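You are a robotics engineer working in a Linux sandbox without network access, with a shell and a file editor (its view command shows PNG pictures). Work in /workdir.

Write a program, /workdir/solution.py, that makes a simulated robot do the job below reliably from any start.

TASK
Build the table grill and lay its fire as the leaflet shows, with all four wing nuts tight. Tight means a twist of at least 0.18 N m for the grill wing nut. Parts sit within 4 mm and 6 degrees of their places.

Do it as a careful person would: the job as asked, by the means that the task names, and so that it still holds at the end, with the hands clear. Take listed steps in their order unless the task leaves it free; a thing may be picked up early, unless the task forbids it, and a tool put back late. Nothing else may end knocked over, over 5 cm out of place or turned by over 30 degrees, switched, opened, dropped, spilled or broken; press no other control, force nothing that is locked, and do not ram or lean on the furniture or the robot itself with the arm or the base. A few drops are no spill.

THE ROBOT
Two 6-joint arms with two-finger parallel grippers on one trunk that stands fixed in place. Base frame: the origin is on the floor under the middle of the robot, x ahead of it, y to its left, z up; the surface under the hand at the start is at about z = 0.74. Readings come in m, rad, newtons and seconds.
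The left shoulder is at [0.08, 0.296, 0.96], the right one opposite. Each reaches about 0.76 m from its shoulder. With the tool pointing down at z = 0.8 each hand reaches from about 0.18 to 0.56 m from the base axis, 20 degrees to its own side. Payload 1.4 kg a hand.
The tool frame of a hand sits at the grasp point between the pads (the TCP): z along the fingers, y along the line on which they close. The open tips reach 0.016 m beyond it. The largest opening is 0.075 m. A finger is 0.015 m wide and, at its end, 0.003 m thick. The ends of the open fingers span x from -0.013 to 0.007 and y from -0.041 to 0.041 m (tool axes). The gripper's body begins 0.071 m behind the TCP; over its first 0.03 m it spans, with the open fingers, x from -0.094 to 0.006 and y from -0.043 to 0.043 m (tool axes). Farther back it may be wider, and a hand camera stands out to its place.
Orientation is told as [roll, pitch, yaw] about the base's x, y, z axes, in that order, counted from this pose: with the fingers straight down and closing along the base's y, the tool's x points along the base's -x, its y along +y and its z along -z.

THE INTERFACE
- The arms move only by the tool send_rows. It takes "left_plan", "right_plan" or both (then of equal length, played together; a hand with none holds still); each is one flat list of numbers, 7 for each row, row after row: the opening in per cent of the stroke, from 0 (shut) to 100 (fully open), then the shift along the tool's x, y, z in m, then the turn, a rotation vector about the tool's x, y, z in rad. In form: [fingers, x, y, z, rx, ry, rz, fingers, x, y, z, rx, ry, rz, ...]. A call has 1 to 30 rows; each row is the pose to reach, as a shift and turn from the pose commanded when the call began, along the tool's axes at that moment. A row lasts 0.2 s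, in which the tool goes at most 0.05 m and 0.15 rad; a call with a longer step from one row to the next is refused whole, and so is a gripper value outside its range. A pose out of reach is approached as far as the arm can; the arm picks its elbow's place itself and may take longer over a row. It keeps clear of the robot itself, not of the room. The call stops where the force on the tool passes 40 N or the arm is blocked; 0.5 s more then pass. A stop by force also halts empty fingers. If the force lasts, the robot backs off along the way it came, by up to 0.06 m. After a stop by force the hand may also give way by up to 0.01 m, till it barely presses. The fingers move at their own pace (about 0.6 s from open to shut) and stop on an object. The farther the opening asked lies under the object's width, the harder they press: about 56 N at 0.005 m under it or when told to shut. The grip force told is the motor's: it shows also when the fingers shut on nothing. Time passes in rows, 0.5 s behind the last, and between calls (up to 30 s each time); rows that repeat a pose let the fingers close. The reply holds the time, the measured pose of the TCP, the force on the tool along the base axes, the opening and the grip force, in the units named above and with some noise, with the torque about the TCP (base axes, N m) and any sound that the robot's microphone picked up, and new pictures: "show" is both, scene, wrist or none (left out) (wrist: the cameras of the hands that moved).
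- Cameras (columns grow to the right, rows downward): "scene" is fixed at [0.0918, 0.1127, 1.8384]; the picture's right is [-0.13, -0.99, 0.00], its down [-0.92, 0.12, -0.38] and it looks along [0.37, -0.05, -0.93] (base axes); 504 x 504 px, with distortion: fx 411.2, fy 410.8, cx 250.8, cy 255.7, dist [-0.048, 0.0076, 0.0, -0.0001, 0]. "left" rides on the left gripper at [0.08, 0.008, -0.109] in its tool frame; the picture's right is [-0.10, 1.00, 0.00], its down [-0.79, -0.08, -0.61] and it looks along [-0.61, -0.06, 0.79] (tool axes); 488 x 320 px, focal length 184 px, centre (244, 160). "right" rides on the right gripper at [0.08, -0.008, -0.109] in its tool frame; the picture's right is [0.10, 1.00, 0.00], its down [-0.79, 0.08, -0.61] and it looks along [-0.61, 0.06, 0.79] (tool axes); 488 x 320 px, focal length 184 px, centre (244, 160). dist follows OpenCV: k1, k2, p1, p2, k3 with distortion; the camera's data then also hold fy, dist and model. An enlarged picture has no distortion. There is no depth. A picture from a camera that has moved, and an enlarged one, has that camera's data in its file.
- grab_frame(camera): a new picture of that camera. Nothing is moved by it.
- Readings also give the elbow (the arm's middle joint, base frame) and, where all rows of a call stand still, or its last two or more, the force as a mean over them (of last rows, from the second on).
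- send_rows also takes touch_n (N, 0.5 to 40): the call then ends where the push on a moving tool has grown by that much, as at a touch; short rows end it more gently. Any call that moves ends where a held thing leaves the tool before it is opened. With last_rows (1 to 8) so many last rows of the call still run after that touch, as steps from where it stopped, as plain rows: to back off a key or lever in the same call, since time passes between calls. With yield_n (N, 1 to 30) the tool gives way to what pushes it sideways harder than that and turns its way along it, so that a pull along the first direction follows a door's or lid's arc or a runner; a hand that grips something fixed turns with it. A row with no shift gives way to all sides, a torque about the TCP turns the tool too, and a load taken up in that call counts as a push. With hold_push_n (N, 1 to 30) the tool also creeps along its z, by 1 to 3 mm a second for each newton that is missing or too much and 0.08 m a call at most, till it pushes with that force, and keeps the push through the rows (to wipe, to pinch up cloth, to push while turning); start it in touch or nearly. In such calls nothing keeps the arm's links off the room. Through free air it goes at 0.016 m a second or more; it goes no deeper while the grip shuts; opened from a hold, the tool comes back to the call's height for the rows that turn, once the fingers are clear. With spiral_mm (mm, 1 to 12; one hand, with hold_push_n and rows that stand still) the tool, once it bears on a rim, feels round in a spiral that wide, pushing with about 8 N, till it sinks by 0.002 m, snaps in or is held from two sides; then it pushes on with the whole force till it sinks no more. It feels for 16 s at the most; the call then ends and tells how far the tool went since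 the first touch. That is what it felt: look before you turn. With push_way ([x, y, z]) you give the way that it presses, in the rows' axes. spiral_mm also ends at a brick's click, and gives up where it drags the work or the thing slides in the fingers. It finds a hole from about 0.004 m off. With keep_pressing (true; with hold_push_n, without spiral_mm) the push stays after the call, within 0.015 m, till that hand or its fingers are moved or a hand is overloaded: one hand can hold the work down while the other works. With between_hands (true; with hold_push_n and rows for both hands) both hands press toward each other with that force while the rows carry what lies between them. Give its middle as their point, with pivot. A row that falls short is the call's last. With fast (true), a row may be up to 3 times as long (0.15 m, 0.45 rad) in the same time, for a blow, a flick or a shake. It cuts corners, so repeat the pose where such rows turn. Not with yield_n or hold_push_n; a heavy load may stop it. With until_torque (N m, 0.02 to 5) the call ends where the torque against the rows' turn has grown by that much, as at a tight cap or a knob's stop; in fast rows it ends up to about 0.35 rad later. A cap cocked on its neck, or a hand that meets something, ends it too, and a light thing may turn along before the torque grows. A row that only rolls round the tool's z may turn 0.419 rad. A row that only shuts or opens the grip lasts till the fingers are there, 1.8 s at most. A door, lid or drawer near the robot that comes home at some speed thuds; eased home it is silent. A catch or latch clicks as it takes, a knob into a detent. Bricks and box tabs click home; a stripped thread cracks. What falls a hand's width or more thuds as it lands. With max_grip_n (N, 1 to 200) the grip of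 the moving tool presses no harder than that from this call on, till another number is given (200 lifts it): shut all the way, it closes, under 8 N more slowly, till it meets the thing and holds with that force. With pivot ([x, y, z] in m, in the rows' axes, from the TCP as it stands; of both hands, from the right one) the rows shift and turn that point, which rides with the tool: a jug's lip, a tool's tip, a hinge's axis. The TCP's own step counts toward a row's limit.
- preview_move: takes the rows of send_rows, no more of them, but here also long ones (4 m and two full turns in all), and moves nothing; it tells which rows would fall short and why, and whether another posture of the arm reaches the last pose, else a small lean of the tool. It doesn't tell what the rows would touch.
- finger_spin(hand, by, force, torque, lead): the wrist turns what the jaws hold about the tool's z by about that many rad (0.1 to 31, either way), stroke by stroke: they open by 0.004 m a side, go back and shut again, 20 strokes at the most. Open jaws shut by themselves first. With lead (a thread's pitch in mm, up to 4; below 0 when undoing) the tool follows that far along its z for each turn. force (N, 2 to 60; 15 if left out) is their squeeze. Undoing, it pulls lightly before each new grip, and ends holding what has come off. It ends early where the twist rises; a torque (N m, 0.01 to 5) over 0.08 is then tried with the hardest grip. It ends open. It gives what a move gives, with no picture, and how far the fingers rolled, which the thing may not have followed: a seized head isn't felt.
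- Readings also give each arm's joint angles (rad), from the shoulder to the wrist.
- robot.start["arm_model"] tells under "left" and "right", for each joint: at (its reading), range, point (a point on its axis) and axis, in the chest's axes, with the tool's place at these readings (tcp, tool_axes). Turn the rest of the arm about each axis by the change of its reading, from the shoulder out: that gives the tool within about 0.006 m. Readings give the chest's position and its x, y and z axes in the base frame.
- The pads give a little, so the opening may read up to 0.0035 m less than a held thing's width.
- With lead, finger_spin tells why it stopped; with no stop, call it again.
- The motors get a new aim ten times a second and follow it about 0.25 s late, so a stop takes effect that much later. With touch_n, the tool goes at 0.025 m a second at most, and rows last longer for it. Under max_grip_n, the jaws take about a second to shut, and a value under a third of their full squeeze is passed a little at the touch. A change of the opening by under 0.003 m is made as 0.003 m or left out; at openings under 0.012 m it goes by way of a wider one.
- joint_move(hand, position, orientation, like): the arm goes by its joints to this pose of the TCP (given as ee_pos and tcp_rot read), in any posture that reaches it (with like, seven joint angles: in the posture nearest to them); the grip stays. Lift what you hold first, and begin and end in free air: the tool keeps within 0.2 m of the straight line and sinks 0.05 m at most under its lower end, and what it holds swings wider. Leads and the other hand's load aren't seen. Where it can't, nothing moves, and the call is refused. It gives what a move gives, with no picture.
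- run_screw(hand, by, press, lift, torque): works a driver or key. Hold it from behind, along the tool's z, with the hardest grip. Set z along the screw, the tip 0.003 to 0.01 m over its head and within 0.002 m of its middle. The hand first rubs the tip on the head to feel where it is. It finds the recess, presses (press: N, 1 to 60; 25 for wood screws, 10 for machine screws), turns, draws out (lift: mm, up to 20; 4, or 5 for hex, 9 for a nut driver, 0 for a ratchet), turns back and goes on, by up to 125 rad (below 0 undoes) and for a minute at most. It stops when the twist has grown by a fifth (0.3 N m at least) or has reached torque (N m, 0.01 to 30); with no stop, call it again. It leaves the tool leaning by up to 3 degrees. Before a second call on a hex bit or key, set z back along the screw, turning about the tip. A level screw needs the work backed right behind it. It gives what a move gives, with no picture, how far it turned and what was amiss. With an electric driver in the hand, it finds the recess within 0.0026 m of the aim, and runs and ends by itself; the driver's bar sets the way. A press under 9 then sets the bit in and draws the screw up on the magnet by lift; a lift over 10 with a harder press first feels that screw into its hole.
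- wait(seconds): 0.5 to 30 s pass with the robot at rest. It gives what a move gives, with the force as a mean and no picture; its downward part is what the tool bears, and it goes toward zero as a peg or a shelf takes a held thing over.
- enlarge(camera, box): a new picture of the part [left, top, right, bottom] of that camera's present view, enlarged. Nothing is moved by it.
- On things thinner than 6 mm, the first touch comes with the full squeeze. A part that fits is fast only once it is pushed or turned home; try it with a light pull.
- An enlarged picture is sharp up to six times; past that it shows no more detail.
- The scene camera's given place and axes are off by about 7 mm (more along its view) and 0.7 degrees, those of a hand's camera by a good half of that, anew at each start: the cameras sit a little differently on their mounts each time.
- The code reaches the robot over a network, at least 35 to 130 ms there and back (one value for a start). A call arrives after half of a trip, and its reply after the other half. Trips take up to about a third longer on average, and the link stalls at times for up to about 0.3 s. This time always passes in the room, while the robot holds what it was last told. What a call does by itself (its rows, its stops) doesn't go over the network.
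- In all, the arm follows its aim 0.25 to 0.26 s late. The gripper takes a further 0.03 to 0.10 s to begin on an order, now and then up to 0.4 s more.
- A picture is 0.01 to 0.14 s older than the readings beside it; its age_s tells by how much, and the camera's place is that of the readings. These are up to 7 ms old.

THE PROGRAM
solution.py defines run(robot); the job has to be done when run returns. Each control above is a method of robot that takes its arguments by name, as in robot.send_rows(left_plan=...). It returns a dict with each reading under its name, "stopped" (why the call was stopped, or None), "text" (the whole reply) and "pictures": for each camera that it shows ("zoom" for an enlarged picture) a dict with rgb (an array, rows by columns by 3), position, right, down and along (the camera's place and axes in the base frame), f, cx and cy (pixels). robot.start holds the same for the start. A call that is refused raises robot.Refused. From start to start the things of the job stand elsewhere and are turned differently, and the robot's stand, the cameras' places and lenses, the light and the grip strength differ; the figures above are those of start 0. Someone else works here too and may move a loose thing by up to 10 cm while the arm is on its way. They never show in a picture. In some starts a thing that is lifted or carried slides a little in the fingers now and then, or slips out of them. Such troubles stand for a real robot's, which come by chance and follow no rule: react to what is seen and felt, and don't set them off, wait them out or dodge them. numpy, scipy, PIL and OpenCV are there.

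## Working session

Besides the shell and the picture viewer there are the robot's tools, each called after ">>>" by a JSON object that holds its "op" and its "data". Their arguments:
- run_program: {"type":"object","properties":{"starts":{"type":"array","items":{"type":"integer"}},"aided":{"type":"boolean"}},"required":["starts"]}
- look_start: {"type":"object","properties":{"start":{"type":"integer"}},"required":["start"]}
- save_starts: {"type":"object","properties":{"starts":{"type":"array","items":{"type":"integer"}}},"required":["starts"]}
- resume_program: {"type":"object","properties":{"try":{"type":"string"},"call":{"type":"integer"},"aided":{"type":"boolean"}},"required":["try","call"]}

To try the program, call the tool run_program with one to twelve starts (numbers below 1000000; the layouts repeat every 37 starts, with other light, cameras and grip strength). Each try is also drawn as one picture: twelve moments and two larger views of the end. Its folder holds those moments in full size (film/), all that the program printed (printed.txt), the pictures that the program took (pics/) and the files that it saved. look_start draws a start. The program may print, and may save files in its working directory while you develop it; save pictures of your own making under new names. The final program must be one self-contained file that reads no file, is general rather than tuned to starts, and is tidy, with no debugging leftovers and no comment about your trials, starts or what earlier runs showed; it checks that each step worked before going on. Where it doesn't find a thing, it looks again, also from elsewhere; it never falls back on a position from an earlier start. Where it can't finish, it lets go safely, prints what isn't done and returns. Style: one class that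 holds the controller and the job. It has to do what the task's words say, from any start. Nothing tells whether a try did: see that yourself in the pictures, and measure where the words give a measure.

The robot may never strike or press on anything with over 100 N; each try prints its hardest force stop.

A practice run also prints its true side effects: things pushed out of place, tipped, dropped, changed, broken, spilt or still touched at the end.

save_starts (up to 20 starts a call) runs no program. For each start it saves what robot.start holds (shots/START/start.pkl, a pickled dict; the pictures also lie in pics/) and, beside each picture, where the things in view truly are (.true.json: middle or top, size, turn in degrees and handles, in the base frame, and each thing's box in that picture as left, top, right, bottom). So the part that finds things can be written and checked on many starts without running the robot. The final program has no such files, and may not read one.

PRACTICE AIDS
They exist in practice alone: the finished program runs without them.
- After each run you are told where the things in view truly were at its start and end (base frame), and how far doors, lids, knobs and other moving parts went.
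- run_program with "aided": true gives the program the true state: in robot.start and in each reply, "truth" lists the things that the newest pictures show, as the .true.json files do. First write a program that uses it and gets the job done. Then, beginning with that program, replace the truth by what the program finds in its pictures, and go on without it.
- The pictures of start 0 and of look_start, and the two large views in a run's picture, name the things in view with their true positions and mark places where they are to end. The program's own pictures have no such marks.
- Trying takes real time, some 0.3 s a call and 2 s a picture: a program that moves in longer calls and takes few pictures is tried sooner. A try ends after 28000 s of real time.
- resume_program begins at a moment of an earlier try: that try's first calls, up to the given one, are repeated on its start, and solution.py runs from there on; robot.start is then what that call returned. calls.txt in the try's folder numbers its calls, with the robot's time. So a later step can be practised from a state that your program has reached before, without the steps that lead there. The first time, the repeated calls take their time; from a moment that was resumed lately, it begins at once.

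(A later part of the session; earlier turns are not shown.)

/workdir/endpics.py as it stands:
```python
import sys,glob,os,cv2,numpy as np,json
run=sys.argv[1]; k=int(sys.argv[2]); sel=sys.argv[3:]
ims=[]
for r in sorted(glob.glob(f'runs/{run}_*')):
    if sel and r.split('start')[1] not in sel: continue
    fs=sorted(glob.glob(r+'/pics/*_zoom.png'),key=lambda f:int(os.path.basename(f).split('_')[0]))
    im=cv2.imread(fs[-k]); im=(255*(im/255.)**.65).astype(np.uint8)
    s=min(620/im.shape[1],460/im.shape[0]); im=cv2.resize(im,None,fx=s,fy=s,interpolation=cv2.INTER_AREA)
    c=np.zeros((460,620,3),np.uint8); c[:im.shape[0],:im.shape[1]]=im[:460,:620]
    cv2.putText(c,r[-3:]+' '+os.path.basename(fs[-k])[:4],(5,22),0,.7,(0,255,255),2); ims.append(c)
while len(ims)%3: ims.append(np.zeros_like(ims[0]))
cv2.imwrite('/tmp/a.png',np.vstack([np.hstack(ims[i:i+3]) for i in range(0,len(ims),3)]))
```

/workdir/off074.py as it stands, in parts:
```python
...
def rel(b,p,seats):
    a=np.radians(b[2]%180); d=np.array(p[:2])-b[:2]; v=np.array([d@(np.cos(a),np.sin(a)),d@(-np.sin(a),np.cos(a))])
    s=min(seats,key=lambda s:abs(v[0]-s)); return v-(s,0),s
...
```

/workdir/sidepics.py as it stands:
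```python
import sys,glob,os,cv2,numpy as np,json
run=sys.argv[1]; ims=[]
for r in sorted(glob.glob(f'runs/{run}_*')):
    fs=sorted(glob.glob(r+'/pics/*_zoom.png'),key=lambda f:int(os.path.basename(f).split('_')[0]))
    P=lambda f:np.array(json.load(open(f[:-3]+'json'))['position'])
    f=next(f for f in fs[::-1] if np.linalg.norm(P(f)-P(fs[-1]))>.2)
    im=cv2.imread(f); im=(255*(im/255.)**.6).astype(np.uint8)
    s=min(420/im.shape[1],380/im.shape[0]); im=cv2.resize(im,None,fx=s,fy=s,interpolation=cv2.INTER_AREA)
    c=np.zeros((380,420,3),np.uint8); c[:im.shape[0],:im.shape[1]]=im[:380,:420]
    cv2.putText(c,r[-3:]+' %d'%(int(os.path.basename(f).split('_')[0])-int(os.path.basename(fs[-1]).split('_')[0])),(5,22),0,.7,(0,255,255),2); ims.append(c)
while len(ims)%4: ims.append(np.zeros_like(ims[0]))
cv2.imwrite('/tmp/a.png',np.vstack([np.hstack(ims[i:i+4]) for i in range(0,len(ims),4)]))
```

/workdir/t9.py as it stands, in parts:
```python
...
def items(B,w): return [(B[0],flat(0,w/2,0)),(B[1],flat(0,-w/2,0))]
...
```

>>> {"op": "run_program", "data": {"starts": [160,161,162,163,164,165,166,167,168,169,170,171]}}

```text
start 160: the program ran to its end; ended at 1707 s after 1747 calls; force stops 0; side effects: none; picture: runs/077_start160/film.png
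truly, at the start (base frame, m): grill foot plate middle [0.392, 0.043, 0.752], turned -94.0 degrees; ash pan middle [0.355, 0.278, 0.748], turned 101.0 degrees; grill leg middle [0.535, 0.181, 0.789], turned -90.0 degrees; grill leg middle [0.535, 0.137, 0.789], turned -90.0 degrees; grill leg middle [0.535, 0.093, 0.789], turned -90.0 degrees; grill leg middle [0.535, 0.049, 0.789], turned -90.0 degrees; fire bowl middle [0.538, 0.374, 0.762], turned 95.0 degrees; grill handle middle [0.238, 0.098, 0.747], turned -1.0 degrees; grill handle middle [0.274, -0.069, 0.747], turned 6.0 degrees; charcoal grate middle [0.559, -0.224, 0.747], turned -94.0 degrees; charcoal log middle [0.327, -0.371, 0.754], turned 98.0 degrees; charcoal log middle [0.654, -0.405, 0.754], turned -101.0 degrees; charcoal log middle [0.452, -0.331, 0.754], turned 161.0 degrees; wood-wool firelighter middle [0.329, -0.517, 0.755], turned 156.0 degrees; wood-wool firelighter middle [0.228, -0.079, 0.755], turned -98.0 degrees; cooking rack middle [0.296, -0.242, 0.759], turned -20.0 degrees
truly, at the end (base frame, m): grill foot plate middle [0.392, 0.043, 0.752], turned -94.0 degrees; ash pan middle [0.391, 0.044, 0.754], turned -94.0 degrees; grill leg middle [0.441, -0.061, 0.791], turned -95.0 degrees; grill leg middle [0.344, 0.146, 0.791], turned 84.0 degrees; grill leg middle [0.331, -0.054, 0.791], turned 174.0 degrees; grill leg middle [0.454, 0.139, 0.791], turned 85.0 degrees; fire bowl middle [0.393, 0.043, 0.788], turned -93.0 degrees; grill handle middle [0.399, 0.143, 0.818], turned 86.0 degrees; grill handle middle [0.386, -0.057, 0.818], turned -94.0 degrees; charcoal grate middle [0.393, 0.043, 0.776], turned -94.0 degrees; charcoal log middle [0.396, 0.098, 0.788], turned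 -94.0 degrees; charcoal log middle [0.39, -0.01, 0.788], turned 87.0 degrees; charcoal log middle [0.393, 0.044, 0.788], turned -93.0 degrees; wood-wool firelighter middle [0.394, 0.071, 0.789], turned 25.0 degrees; wood-wool firelighter middle [0.39, 0.016, 0.789], turned 10.0 degrees; cooking rack middle [0.391, 0.043, 0.825], turned -93.0 degrees
Trouble: the pan is not where it was
The grill is built and its fire is laid.

start 161: the program ran to its end; ended at 1707 s after 1632 calls; force stops 0; side effects: none; picture: runs/077_start161/film.png
truly, at the start (base frame, m): grill foot plate middle [0.45, 0.153, 0.752], turned -73.0 degrees; ash pan middle [0.377, 0.433, 0.748], turned -99.0 degrees; grill leg middle [0.585, 0.281, 0.789], turned -90.0 degrees; grill leg middle [0.585, 0.237, 0.789], turned -90.0 degrees; grill leg middle [0.585, 0.193, 0.789], turned -90.0 degrees; grill leg middle [0.585, 0.149, 0.789], turned -90.0 degrees; fire bowl middle [0.574, 0.432, 0.762], turned -88.0 degrees; grill handle middle [0.278, 0.174, 0.747], turned 34.0 degrees; grill handle middle [0.307, -0.026, 0.747], turned 179.0 degrees; charcoal grate middle [0.583, -0.104, 0.747], turned 174.0 degrees; charcoal log middle [0.33, -0.317, 0.754], turned 49.0 degrees; charcoal log middle [0.367, -0.229, 0.754], turned 98.0 degrees; charcoal log middle [0.592, -0.295, 0.754], turned -87.0 degrees; wood-wool firelighter middle [0.278, 0.077, 0.755], turned 102.0 degrees; wood-wool firelighter middle [0.267, -0.154, 0.755], turned -117.0 degrees; cooking rack middle [0.42, -0.103, 0.759], turned -93.0 degrees
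truly, at the end (base frame, m): grill foot plate middle [0.449, 0.153, 0.752], turned -73.0 degrees; ash pan middle [0.451, 0.152, 0.754], turned 107.0 degrees; grill leg middle [0.531, 0.073, 0.791], turned -76.0 degrees; grill leg middle [0.425, 0.041, 0.791], turned -75.0 degrees; grill leg middle [0.474, 0.264, 0.791], turned -76.0 degrees; grill leg middle [0.368, 0.233, 0.791], turned -76.0 degrees; fire bowl middle [0.449, 0.152, 0.788], turned -74.0 degrees; grill handle middle [0.421, 0.248, 0.818], turned 106.0 degrees; grill handle middle [0.477, 0.056, 0.818], turned -73.0 degrees; charcoal grate middle [0.449, 0.152, 0.776], turned -74.0 degrees; charcoal log middle [0.45, 0.151, 0.788], turned 106.0 degrees; charcoal log middle [0.465, 0.099, 0.788], turned -74.0 degrees; charcoal log middle [0.434, 0.203, 0.788], turned -74.0 degrees; wood-wool firelighter middle [0.457, 0.125, 0.789], turned -9.0 degrees; wood-wool firelighter middle [0.443, 0.177, 0.789], turned 132.0 degrees; cooking rack middle [0.449, 0.153, 0.825], turned -74.0 degrees
Trouble: the pan slipped out of the fingers
Trouble: the grate slipped out of the fingers
The grill is built and its fire is laid.

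start 162: the program ran to its end; ended at 1836 s after 1783 calls; force stops 0; side effects: none; picture: runs/077_start162/film.png
truly, at the start (base frame, m): grill foot plate middle [0.394, 0.21, 0.752], turned -86.0 degrees; ash pan middle [0.356, 0.602, 0.748], turned 154.0 degrees; grill leg middle [0.535, 0.331, 0.789], turned -90.0 degrees; grill leg middle [0.535, 0.287, 0.789], turned -90.0 degrees; grill leg middle [0.535, 0.243, 0.789], turned -90.0 degrees; grill leg middle [0.535, 0.199, 0.789], turned -90.0 degrees; fire bowl middle [0.611, 0.509, 0.762], turned -8.0 degrees; grill handle middle [0.271, 0.248, 0.747], turned 6.0 degrees; grill handle middle [0.241, 0.019, 0.747], turned -6.0 degrees; charcoal grate middle [0.59, -0.14, 0.747], turned 83.0 degrees; charcoal log middle [0.25, -0.166, 0.754], turned 8.0 degrees; charcoal log middle [0.309, 0.029, 0.754], turned 11.0 degrees; charcoal log middle [0.406, -0.325, 0.754], turned -10.0 degrees; wood-wool firelighter middle [0.45, -0.185, 0.755], turned 64.0 degrees; wood-wool firelighter middle [0.491, 0.028, 0.755], turned -92.0 degrees; cooking rack middle [0.398, -0.037, 0.759], turned -92.0 degrees
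truly, at the end (base frame, m): grill foot plate middle [0.394, 0.21, 0.752], turned -86.0 degrees; ash pan middle [0.393, 0.209, 0.754], turned -86.0 degrees; grill leg middle [0.331, 0.306, 0.791], turned -88.0 degrees; grill leg middle [0.457, 0.115, 0.791], turned -178.0 degrees; grill leg middle [0.347, 0.106, 0.791], turned -178.0 degrees; grill leg middle [0.441, 0.314, 0.791], turned -177.0 degrees; fire bowl middle [0.395, 0.21, 0.788], turned -86.0 degrees; grill handle middle [0.386, 0.31, 0.818], turned -86.0 degrees; grill handle middle [0.402, 0.11, 0.818], turned 95.0 degrees; charcoal grate middle [0.396, 0.211, 0.776], turned -85.0 degrees; charcoal log middle [0.391, 0.264, 0.788], turned -85.0 degrees; charcoal log middle [0.399, 0.157, 0.788], turned -85.0 degrees; charcoal log middle [0.396, 0.209, 0.788], turned -85.0 degrees; wood-wool firelighter middle [0.394, 0.237, 0.789], turned 122.0 degrees; wood-wool firelighter middle [0.398, 0.183, 0.789], turned -50.0 degrees; cooking rack middle [0.396, 0.21, 0.825], turned -85.0 degrees
Trouble: the left hand does not get into place
Trouble: the left hand does not get into place
The grill is built and its fire is laid.

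start 163: the program ran to its end; ended at 1999 s after 1934 calls; force stops 0; side effects: none; picture: runs/077_start163/film.png
truly, at the start (base frame, m): grill foot plate middle [0.457, 0.04, 0.752], turned -84.0 degrees; ash pan middle [0.342, 0.383, 0.748], turned -95.0 degrees; grill leg middle [0.585, 0.181, 0.789], turned -90.0 degrees; grill leg middle [0.585, 0.137, 0.789], turned -90.0 degrees; grill leg middle [0.585, 0.093, 0.789], turned -90.0 degrees; grill leg middle [0.585, 0.049, 0.789], turned -90.0 degrees; fire bowl middle [0.63, 0.383, 0.762], turned -85.0 degrees; grill handle middle [0.29, 0.088, 0.747], turned 19.0 degrees; grill handle middle [0.322, -0.084, 0.747], turned 166.0 degrees; charcoal grate middle [0.56, -0.251, 0.747], turned -79.0 degrees; charcoal log middle [0.692, -0.363, 0.754], turned -15.0 degrees; charcoal log middle [0.351, -0.377, 0.754], turned -148.0 degrees; charcoal log middle [0.469, -0.462, 0.754], turned 121.0 degrees; wood-wool firelighter middle [0.261, -0.165, 0.755], turned -164.0 degrees; wood-wool firelighter middle [0.324, -0.247, 0.755], turned 30.0 degrees; cooking rack middle [0.432, -0.212, 0.759], turned -91.0 degrees
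truly, at the end (base frame, m): grill foot plate middle [0.457, 0.04, 0.752], turned -84.0 degrees; ash pan middle [0.456, 0.039, 0.754], turned 96.0 degrees; grill leg middle [0.522, -0.054, 0.791], turned 4.0 degrees; grill leg middle [0.412, -0.066, 0.791], turned -176.0 degrees; grill leg middle [0.501, 0.145, 0.791], turned -176.0 degrees; grill leg middle [0.392, 0.134, 0.791], turned -176.0 degrees; fire bowl middle [0.457, 0.039, 0.788], turned -84.0 degrees; grill handle middle [0.466, -0.06, 0.818], turned -85.0 degrees; grill handle middle [0.447, 0.14, 0.818], turned -85.0 degrees; charcoal grate middle [0.458, 0.039, 0.776], turned -84.0 degrees; charcoal log middle [0.452, 0.092, 0.788], turned 96.0 degrees; charcoal log middle [0.457, 0.04, 0.788], turned -84.0 degrees; charcoal log middle [0.462, -0.014, 0.788], turned -84.0 degrees; wood-wool firelighter middle [0.456, 0.066, 0.789], turned 180.0 degrees; wood-wool firelighter middle [0.46, 0.013, 0.789], turned 73.0 degrees; cooking rack middle [0.455, 0.038, 0.825], turned -84.0 degrees
The grill is built and its fire is laid.

start 164: the program ran to its end; ended at 1953 s after 1843 calls; force stops 0; side effects: none; picture: runs/077_start164/film.png
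truly, at the start (base frame, m): grill foot plate middle [0.431, 0.071, 0.752], turned -86.0 degrees; ash pan middle [0.385, 0.446, 0.748], turned -112.0 degrees; grill leg middle [0.585, 0.231, 0.789], turned -90.0 degrees; grill leg middle [0.585, 0.187, 0.789], turned -90.0 degrees; grill leg middle [0.585, 0.143, 0.789], turned -90.0 degrees; grill leg middle [0.585, 0.099, 0.789], turned -90.0 degrees; fire bowl middle [0.637, 0.445, 0.762], turned -167.0 degrees; grill handle middle [0.295, 0.27, 0.747], turned 171.0 degrees; grill handle middle [0.281, -0.014, 0.747], turned 12.0 degrees; charcoal grate middle [0.674, -0.275, 0.747], turned -11.0 degrees; charcoal log middle [0.534, -0.164, 0.754], turned 18.0 degrees; charcoal log middle [0.647, -0.379, 0.754], turned -158.0 degrees; charcoal log middle [0.485, -0.363, 0.754], turned -168.0 degrees; wood-wool firelighter middle [0.387, -0.287, 0.755], turned -124.0 degrees; wood-wool firelighter middle [0.282, -0.222, 0.755], turned -43.0 degrees; cooking rack middle [0.412, -0.154, 0.759], turned 96.0 degrees
truly, at the end (base frame, m): grill foot plate middle [0.431, 0.071, 0.752], turned -86.0 degrees; ash pan middle [0.432, 0.072, 0.754], turned 94.0 degrees; grill leg middle [0.493, -0.025, 0.791], turned -85.0 degrees; grill leg middle [0.383, -0.032, 0.791], turned -87.0 degrees; grill leg middle [0.48, 0.175, 0.791], turned -88.0 degrees; grill leg middle [0.37, 0.167, 0.791], turned -88.0 degrees; fire bowl middle [0.431, 0.072, 0.788], turned -86.0 degrees; grill handle middle [0.425, 0.171, 0.818], turned 94.0 degrees; grill handle middle [0.438, -0.029, 0.818], turned -86.0 degrees; charcoal grate middle [0.433, 0.071, 0.776], turned 94.0 degrees; charcoal log middle [0.432, 0.071, 0.788],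 turned 94.0 degrees; charcoal log middle [0.428, 0.126, 0.788], turned -88.0 degrees; charcoal log middle [0.435, 0.017, 0.788], turned -86.0 degrees; wood-wool firelighter middle [0.43, 0.097, 0.789], turned 22.0 degrees; wood-wool firelighter middle [0.434, 0.044, 0.789], turned -60.0 degrees; cooking rack middle [0.43, 0.072, 0.825], turned 94.0 degrees
Trouble: the handle is not where it was
Trouble: the rack does not sit in its place
The grill is built and its fire is laid.

start 165: the program ran to its end; ended at 2011 s after 1821 calls; force stops 0; side effects: none; picture: runs/077_start165/film.png
truly, at the start (base frame, m): grill foot plate middle [0.493, 0.18, 0.752], turned -96.0 degrees; ash pan middle [0.465, 0.609, 0.748], turned -82.0 degrees; grill leg middle [0.635, 0.331, 0.789], turned -90.0 degrees; grill leg middle [0.635, 0.287, 0.789], turned -90.0 degrees; grill leg middle [0.635, 0.243, 0.789], turned -90.0 degrees; grill leg middle [0.635, 0.199, 0.789], turned -90.0 degrees; fire bowl middle [0.753, 0.56, 0.762], turned 51.0 degrees; grill handle middle [0.418, 0.359, 0.747], turned -112.0 degrees; grill handle middle [0.347, 0.166, 0.747], turned -24.0 degrees; charcoal grate middle [0.79, -0.172, 0.747], turned -80.0 degrees; charcoal log middle [0.5, -0.353, 0.754], turned 32.0 degrees; charcoal log middle [0.42, -0.199, 0.754], turned -26.0 degrees; charcoal log middle [0.521, -0.207, 0.754], turned -174.0 degrees; wood-wool firelighter middle [0.498, -0.275, 0.755], turned 8.0 degrees; wood-wool firelighter middle [0.35, 0.067, 0.755], turned 180.0 degrees; cooking rack middle [0.527, -0.057, 0.759], turned 73.0 degrees
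truly, at the end (base frame, m): grill foot plate middle [0.493, 0.181, 0.752], turned -96.0 degrees; ash pan middle [0.493, 0.181, 0.754], turned 84.0 degrees; grill leg middle [0.538, 0.075, 0.791], turned -7.0 degrees; grill leg middle [0.449, 0.286, 0.791], turned -8.0 degrees; grill leg middle [0.558, 0.274, 0.791], turned -98.0 degrees; grill leg middle [0.428, 0.087, 0.791], turned 172.0 degrees; fire bowl middle [0.494, 0.181, 0.788], turned -95.0 degrees; grill handle middle [0.503, 0.28, 0.818], turned -95.0 degrees; grill handle middle [0.482, 0.081, 0.818], turned -95.0 degrees; charcoal grate middle [0.493, 0.181, 0.776], turned 85.0 degrees; charcoal log middle [0.488, 0.128, 0.788], turned 84.0 degrees; charcoal log middle [0.493, 0.18, 0.788], turned -96.0 degrees; charcoal log middle [0.498, 0.234, 0.788], turned 85.0 degrees; wood-wool firelighter middle [0.495, 0.207, 0.789], turned -50.0 degrees; wood-wool firelighter middle [0.49, 0.155, 0.789], turned -28.0 degrees; cooking rack middle [0.494, 0.18, 0.825], turned -95.0 degrees
The grill is built and its fire is laid.

start 166: the program ran to its end; ended at 1820 s after 1761 calls; force stops 0; side effects: none; picture: runs/077_start166/film.png
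truly, at the start (base frame, m): grill foot plate middle [0.425, 0.148, 0.752], turned -87.0 degrees; ash pan middle [0.335, 0.59, 0.748], turned 82.0 degrees; grill leg middle [0.535, 0.281, 0.789], turned -90.0 degrees; grill leg middle [0.535, 0.237, 0.789], turned -90.0 degrees; grill leg middle [0.535, 0.193, 0.789], turned -90.0 degrees; grill leg middle [0.535, 0.149, 0.789], turned -90.0 degrees; fire bowl middle [0.6, 0.527, 0.762], turned -34.0 degrees; grill handle middle [0.495, 0.355, 0.747], turned -81.0 degrees; grill handle middle [0.287, -0.255, 0.747], turned -114.0 degrees; charcoal grate middle [0.461, -0.142, 0.747], turned -85.0 degrees; charcoal log middle [0.26, -0.345, 0.754], turned -26.0 degrees; charcoal log middle [0.66, -0.207, 0.754], turned 3.0 degrees; charcoal log middle [0.725, -0.084, 0.754], turned -144.0 degrees; wood-wool firelighter middle [0.221, 0.041, 0.755], turned -148.0 degrees; wood-wool firelighter middle [0.397, -0.276, 0.755], turned 150.0 degrees; cooking rack middle [0.278, -0.11, 0.759], turned -47.0 degrees
truly, at the end (base frame, m): grill foot plate middle [0.425, 0.148, 0.752], turned -88.0 degrees; ash pan middle [0.424, 0.148, 0.754], turned -87.0 degrees; grill leg middle [0.484, 0.051, 0.791], turned 91.0 degrees; grill leg middle [0.375, 0.046, 0.791], turned -180.0 degrees; grill leg middle [0.476, 0.25, 0.791], turned -180.0 degrees; grill leg middle [0.366, 0.246, 0.791], turned -180.0 degrees; fire bowl middle [0.425, 0.148, 0.788], turned -87.0 degrees; grill handle middle [0.429, 0.048, 0.818], turned -86.0 degrees; grill handle middle [0.42, 0.247, 0.818], turned -87.0 degrees; charcoal grate middle [0.425, 0.147, 0.776], turned 93.0 degrees; charcoal log middle [0.428, 0.092, 0.788], turned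 92.0 degrees; charcoal log middle [0.426, 0.146, 0.788], turned 93.0 degrees; charcoal log middle [0.422, 0.201, 0.788], turned -87.0 degrees; wood-wool firelighter middle [0.426, 0.121, 0.789], turned 72.0 degrees; wood-wool firelighter middle [0.423, 0.174, 0.789], turned 84.0 degrees; cooking rack middle [0.425, 0.148, 0.825], turned -87.0 degrees
Trouble: the log is not where it was
The grill is built and its fire is laid.

start 167: the program ran to its end; ended at 1738 s after 1714 calls; force stops 0; side effects: none; picture: runs/077_start167/film.png
truly, at the start (base frame, m): grill foot plate middle [0.371, 0.176, 0.752], turned -82.0 degrees; ash pan middle [0.341, 0.527, 0.748], turned -156.0 degrees; grill leg middle [0.535, 0.281, 0.789], turned -90.0 degrees; grill leg middle [0.535, 0.237, 0.789], turned -90.0 degrees; grill leg middle [0.535, 0.193, 0.789], turned -90.0 degrees; grill leg middle [0.535, 0.149, 0.789], turned -90.0 degrees; fire bowl middle [0.576, 0.505, 0.762], turned 102.0 degrees; grill handle middle [0.248, 0.206, 0.747], turned 4.0 degrees; grill handle middle [0.225, -0.1, 0.747], turned 165.0 degrees; charcoal grate middle [0.605, -0.167, 0.747], turned -176.0 degrees; charcoal log middle [0.435, -0.42, 0.754], turned -131.0 degrees; charcoal log middle [0.288, -0.306, 0.754], turned -72.0 degrees; charcoal log middle [0.54, -0.315, 0.754], turned -35.0 degrees; wood-wool firelighter middle [0.321, -0.141, 0.755], turned 178.0 degrees; wood-wool firelighter middle [0.507, -0.056, 0.755], turned -157.0 degrees; cooking rack middle [0.421, -0.068, 0.759], turned -84.0 degrees
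truly, at the end (base frame, m): grill foot plate middle [0.371, 0.176, 0.752], turned -82.0 degrees; ash pan middle [0.369, 0.177, 0.754], turned 98.0 degrees; grill leg middle [0.44, 0.085, 0.791], turned -174.0 degrees; grill leg middle [0.331, 0.069, 0.791], turned -174.0 degrees; grill leg middle [0.41, 0.282, 0.791], turned -172.0 degrees; grill leg middle [0.302, 0.267, 0.791], turned -174.0 degrees; fire bowl middle [0.371, 0.175, 0.788], turned -82.0 degrees; grill handle middle [0.385, 0.077, 0.818], turned 99.0 degrees; grill handle middle [0.356, 0.274, 0.818], turned 99.0 degrees; charcoal grate middle [0.372, 0.176, 0.776], turned -82.0 degrees; charcoal log middle [0.372, 0.174, 0.788], turned 98.0 degrees; charcoal log middle [0.364, 0.229, 0.788], turned 98.0 degrees; charcoal log middle [0.378, 0.121, 0.788], turned 99.0 degrees; wood-wool firelighter middle [0.376, 0.149, 0.789], turned -106.0 degrees; wood-wool firelighter middle [0.368, 0.202, 0.789], turned 26.0 degrees; cooking rack middle [0.371, 0.176, 0.825], turned -82.0 degrees
Trouble: the nut does not go in
The grill is built and its fire is laid.

start 168: the program ran to its end; ended at 1745 s after 1747 calls; force stops 0; side effects: none; picture: runs/077_start168/film.png
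truly, at the start (base frame, m): grill foot plate middle [0.402, -0.041, 0.752], turned -87.0 degrees; ash pan middle [0.243, 0.335, 0.748], turned -90.0 degrees; grill leg middle [0.535, 0.131, 0.789], turned -90.0 degrees; grill leg middle [0.535, 0.087, 0.789], turned -90.0 degrees; grill leg middle [0.535, 0.043, 0.789], turned -90.0 degrees; grill leg middle [0.535, -0.001, 0.789], turned -90.0 degrees; fire bowl middle [0.578, 0.374, 0.762], turned 65.0 degrees; grill handle middle [0.308, 0.143, 0.747], turned 90.0 degrees; grill handle middle [0.236, 0.013, 0.747], turned -142.0 degrees; charcoal grate middle [0.507, -0.287, 0.747], turned -93.0 degrees; charcoal log middle [0.556, -0.444, 0.754], turned -167.0 degrees; charcoal log middle [0.356, -0.405, 0.754], turned -13.0 degrees; charcoal log middle [0.651, -0.346, 0.754], turned 105.0 degrees; wood-wool firelighter middle [0.396, -0.523, 0.755], turned -68.0 degrees; wood-wool firelighter middle [0.6, -0.277, 0.755], turned -1.0 degrees; cooking rack middle [0.264, -0.267, 0.759], turned 94.0 degrees
truly, at the end (base frame, m): grill foot plate middle [0.402, -0.041, 0.752], turned -87.0 degrees; ash pan middle [0.402, -0.041, 0.754], turned 93.0 degrees; grill leg middle [0.462, -0.138, 0.791], turned -179.0 degrees; grill leg middle [0.352, -0.144, 0.791], turned 1.0 degrees; grill leg middle [0.452, 0.061, 0.791], turned 91.0 degrees; grill leg middle [0.342, 0.056, 0.791], turned -179.0 degrees; fire bowl middle [0.402, -0.041, 0.788], turned -86.0 degrees; grill handle middle [0.408, -0.141, 0.818], turned -86.0 degrees; grill handle middle [0.396, 0.058, 0.818], turned -86.0 degrees; charcoal grate middle [0.402, -0.04, 0.776], turned -87.0 degrees; charcoal log middle [0.402, -0.041, 0.788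], turned -85.0 degrees; charcoal log middle [0.399, 0.014, 0.788], turned 94.0 degrees; charcoal log middle [0.405, -0.093, 0.788], turned -86.0 degrees; wood-wool firelighter middle [0.404, -0.068, 0.789], turned 152.0 degrees; wood-wool firelighter middle [0.4, -0.014, 0.789], turned 39.0 degrees; cooking rack middle [0.401, -0.042, 0.825], turned -87.0 degrees
Trouble: the nut is not where it was
Trouble: the shield is not where it was
The grill is built and its fire is laid.

start 169: the program ran to its end; ended at 1877 s after 1919 calls; force stops 0; side effects: none; picture: runs/077_start169/film.png
truly, at the start (base frame, m): grill foot plate middle [0.427, 0.122, 0.752], turned -90.0 degrees; ash pan middle [0.364, 0.507, 0.748], turned -111.0 degrees; grill leg middle [0.585, 0.281, 0.789], turned -90.0 degrees; grill leg middle [0.585, 0.237, 0.789], turned -90.0 degrees; grill leg middle [0.585, 0.193, 0.789], turned -90.0 degrees; grill leg middle [0.585, 0.149, 0.789], turned -90.0 degrees; fire bowl middle [0.571, 0.539, 0.762], turned 177.0 degrees; grill handle middle [0.501, 0.342, 0.747], turned -174.0 degrees; grill handle middle [0.313, -0.12, 0.747], turned 168.0 degrees; charcoal grate middle [0.651, -0.165, 0.747], turned -17.0 degrees; charcoal log middle [0.337, -0.382, 0.754], turned 124.0 degrees; charcoal log middle [0.438, -0.321, 0.754], turned -129.0 degrees; charcoal log middle [0.584, -0.28, 0.754], turned 172.0 degrees; wood-wool firelighter middle [0.291, -0.006, 0.755], turned 99.0 degrees; wood-wool firelighter middle [0.344, -0.298, 0.755], turned -115.0 degrees; cooking rack middle [0.427, -0.162, 0.759], turned -90.0 degrees
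truly, at the end (base frame, m): grill foot plate middle [0.427, 0.122, 0.752], turned -90.0 degrees; ash pan middle [0.428, 0.122, 0.754], turned 90.0 degrees; grill leg middle [0.371, 0.023, 0.791], turned -93.0 degrees; grill leg middle [0.373, 0.223, 0.791], turned -93.0 degrees; grill leg middle [0.481, 0.022, 0.791], turned -3.0 degrees; grill leg middle [0.483, 0.222, 0.791], turned -3.0 degrees; fire bowl middle [0.428, 0.121, 0.788], turned -90.0 degrees; grill handle middle [0.427, 0.023, 0.818], turned -91.0 degrees; grill handle middle [0.428, 0.222, 0.818], turned -90.0 degrees; charcoal grate middle [0.427, 0.122, 0.776], turned 90.0 degrees; charcoal log middle [0.427, 0.121, 0.788], turned 89.0 degrees; charcoal log middle [0.426, 0.07, 0.788], turned -90.0 degrees; charcoal log middle [0.427, 0.178, 0.788], turned -91.0 degrees; wood-wool firelighter middle [0.426, 0.147, 0.789], turned 122.0 degrees; wood-wool firelighter middle [0.426, 0.096, 0.789], turned 102.0 degrees; cooking rack middle [0.428, 0.12, 0.825], turned -91.0 degrees
Trouble: the leg does not go home
Trouble: the leg does not go home
The grill is built and its fire is laid.

start 170: the program ran to its end; ended at 1507 s after 1462 calls; force stops 0; side effects: none; picture: runs/077_start170/film.png
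truly, at the start (base frame, m): grill foot plate middle [0.431, 0.11, 0.752], turned -88.0 degrees; ash pan middle [0.365, 0.531, 0.748], turned -86.0 degrees; grill leg middle [0.535, 0.281, 0.789], turned -90.0 degrees; grill leg middle [0.535, 0.237, 0.789], turned -90.0 degrees; grill leg middle [0.535, 0.193, 0.789], turned -90.0 degrees; grill leg middle [0.535, 0.149, 0.789], turned -90.0 degrees; fire bowl middle [0.52, 0.511, 0.762], turned -82.0 degrees; grill handle middle [0.256, 0.193, 0.747], turned -36.0 degrees; grill handle middle [0.28, 0.035, 0.747], turned -12.0 degrees; charcoal grate middle [0.541, -0.152, 0.747], turned 34.0 degrees; charcoal log middle [0.263, -0.24, 0.754], turned 65.0 degrees; charcoal log middle [0.453, -0.29, 0.754], turned 95.0 degrees; charcoal log middle [0.616, -0.309, 0.754], turned -118.0 degrees; wood-wool firelighter middle [0.223, 0.059, 0.755], turned 168.0 degrees; wood-wool firelighter middle [0.214, 0.009, 0.755], turned -29.0 degrees; cooking rack middle [0.373, -0.135, 0.759], turned -90.0 degrees
truly, at the end (base frame, m): grill foot plate middle [0.402, 0.117, 0.752], turned -86.0 degrees; ash pan middle [0.403, 0.117, 0.754], turned 94.0 degrees; grill leg middle [0.463, 0.021, 0.791], turned -178.0 degrees; grill leg middle [0.353, 0.014, 0.791], turned -178.0 degrees; grill leg middle [0.45, 0.22, 0.791], turned -178.0 degrees; grill leg middle [0.341, 0.213, 0.791], turned 91.0 degrees; fire bowl middle [0.403, 0.116, 0.788], turned -86.0 degrees; grill handle middle [0.396, 0.216, 0.818], turned -86.0 degrees; grill handle middle [0.409, 0.017, 0.818], turned -86.0 degrees; charcoal grate middle [0.403, 0.115, 0.776], turned 94.0 degrees; charcoal log middle [0.405, 0.062, 0.788], turned 94.0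 degrees; charcoal log middle [0.402, 0.116, 0.788], turned 94.0 degrees; charcoal log middle [0.399, 0.17, 0.788], turned -87.0 degrees; wood-wool firelighter middle [0.4, 0.143, 0.789], turned 132.0 degrees; wood-wool firelighter middle [0.404, 0.088, 0.789], turned -77.0 degrees; cooking rack middle [0.403, 0.118, 0.825], turned -86.0 degrees
The grill is built and its fire is laid.

start 171: the program ran to its end; ended at 2316 s after 2010 calls; force stops 0; side effects: none; picture: runs/077_start171/film.png
truly, at the start (base frame, m): grill foot plate middle [0.393, 0.006, 0.752], turned -91.0 degrees; ash pan middle [0.343, 0.517, 0.748], turned -66.0 degrees; grill leg middle [0.535, 0.181, 0.789], turned -90.0 degrees; grill leg middle [0.535, 0.137, 0.789], turned -90.0 degrees; grill leg middle [0.535, 0.093, 0.789], turned -90.0 degrees; grill leg middle [0.535, 0.049, 0.789], turned -90.0 degrees; fire bowl middle [0.509, 0.403, 0.762], turned 83.0 degrees; grill handle middle [0.35, 0.218, 0.747], turned -79.0 degrees; grill handle middle [0.5, -0.035, 0.747], turned 177.0 degrees; charcoal grate middle [0.511, -0.232, 0.747], turned -93.0 degrees; charcoal log middle [0.26, -0.392, 0.754], turned -173.0 degrees; charcoal log middle [0.395, -0.429, 0.754], turned -86.0 degrees; charcoal log middle [0.632, -0.326, 0.754], turned 41.0 degrees; wood-wool firelighter middle [0.225, -0.042, 0.755], turned 6.0 degrees; wood-wool firelighter middle [0.278, 0.16, 0.755], turned 32.0 degrees; cooking rack middle [0.329, -0.251, 0.759], turned -100.0 degrees
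truly, at the end (base frame, m): grill foot plate middle [0.393, 0.006, 0.752], turned -91.0 degrees; ash pan middle [0.391, 0.007, 0.754], turned 89.0 degrees; grill leg middle [0.34, 0.107, 0.791], turned 177.0 degrees; grill leg middle [0.45, 0.105, 0.791], turned 87.0 degrees; grill leg middle [0.336, -0.093, 0.791], turned 87.0 degrees; grill leg middle [0.446, -0.095, 0.791], turned -3.0 degrees; fire bowl middle [0.394, 0.005, 0.788], turned -91.0 degrees; grill handle middle [0.391, -0.094, 0.818], turned 89.0 degrees; grill handle middle [0.395, 0.106, 0.818], turned 89.0 degrees; charcoal grate middle [0.394, 0.005, 0.776], turned -91.0 degrees; charcoal log middle [0.393, -0.049, 0.788], turned -90.0 degrees; charcoal log middle [0.393, 0.006, 0.788], turned 89.0 degrees; charcoal log middle [0.394, 0.058, 0.788], turned -91.0 degrees; wood-wool firelighter middle [0.393, -0.021, 0.789], turned -62.0 degrees; wood-wool firelighter middle [0.394, 0.033, 0.789], turned 69.0 degrees; cooking rack middle [0.394, 0.005, 0.825], turned -91.0 degrees
Trouble: the leg does not go home
Trouble: the left arm was stopped on its way: out of reach
Trouble: the left arm was stopped on its way: out of reach
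Trouble: the log does not sit in its place
Trouble: the left hand does not get into place
Trouble: the left arm was stopped on its way: out of reach
The grill is built and its fire is laid.
```

```bash
cd /workdir && cat > off077.py <<'E'
from off074 import rel
import numpy as np
D={160:[(392,43,-94),(393,43,-94),(396,98),(390,-10),(393,44),(394,71),(390,16),(391,43)],
161:[(449,153,-73),(449,152,-74),(450,151),(465,99),(434,203),(457,125),(443,177),(449,153)],
162:[(394,210,-86),(396,211,-85),(391,264),(399,157),(396,209),(394,237),(398,183),(396,210)],
163:[(457,40,-84),(458,39,-84),(452,92),(457,40),(462,-14),(456,66),(460,13),(455,38)],
164:[(431,71,-86),(433,71,94),(432,71),(428,126),(435,17),(430,97),(434,44),(430,72)],
165:[(493,181,-96),(493,181,85),(488,128),(493,180),(498,234),(495,207),(490,155),(494,180)],
166:[(425,148,-88),(425,147,93),(428,92),(426,146),(422,201),(426,121),(423,174),(425,148)],
167:[(371,176,-82),(372,176,-82),(372,174),(364,229),(378,121),(376,149),(368,202),(371,176)],
168:[(402,-41,-87),(402,-40,-87),(402,-41),(399,14),(405,-93),(404,-68),(400,-14),(401,-42)],
169:[(427,122,-90),(427,122,90),(427,121),(426,70),(427,178),(426,147),(426,96),(428,120)],
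170:[(402,117,-86),(403,115,94),(405,62),(402,116),(399,170),(400,143),(404,88),(403,118)],
171:[(393,6,-91),(394,5,-91),(393,-49),(393,6),(394,58),(393,-21),(394,33),(394,5)]}
for n,r in D.items(): print(n,*['%.1f/%.1f'%(np.hypot(*rel(r[0],p,s)[0]),np.hypot(*rel(r[1],p,s)[0])) for p,s in zip(r[2:],[(0,54,-54)]*3+[(27,-27)]*2+[(0,)])])
E
python3 off077.py; python3 sidepics.py 077 && cp /tmp/a.png /tmp/a1.png; python3 endpics.py 077 1 && python3 -c "
import cv2; im=cv2.imread('/tmp/a.png'); cv2.imwrite('/tmp/a.png',cv2.resize(im,None,fx=.72,fy=.72,interpolation=cv2.INTER_AREA))"
```

```text
160 1.2/1.4 2.0/1.2 1.4/1.0 1.1/1.4 0.1/1.1 1.0/2.0
161 2.2/1.4 2.4/1.6 1.8/0.9 2.2/1.2 2.6/1.7 0.0/1.0
162 0.8/0.8 1.5/1.7 2.2/2.0 1.9/1.0 2.1/1.2 2.0/1.0
163 1.8/0.8 0.0/1.4 0.7/1.8 2.0/0.8 0.2/1.2 2.8/3.2
164 1.0/1.0 1.4/1.7 0.3/1.8 1.3/1.5 1.1/0.9 1.4/3.2
165 1.0/0.8 1.0/1.0 1.0/0.8 1.2/1.0 0.9/1.1 1.4/1.4
166 2.3/1.1 2.2/1.4 1.5/0.2 0.1/1.0 1.4/0.6 0.0/1.0
167 2.2/2.0 0.7/0.7 1.6/2.2 1.3/0.4 1.1/0.8 0.0/1.0
168 0.0/1.0 1.1/0.2 1.9/0.9 0.6/1.2 0.6/1.1 1.4/2.2
169 1.0/1.0 2.2/2.2 2.0/2.0 2.2/2.2 1.4/1.4 2.2/2.2
170 1.4/2.0 1.0/1.4 1.2/1.2 0.9/1.5 2.1/0.9 1.4/3.0
171 1.4/0.1 0.0/1.4 2.0/1.4 0.5/1.1 0.5/1.1 1.4/0.0
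```

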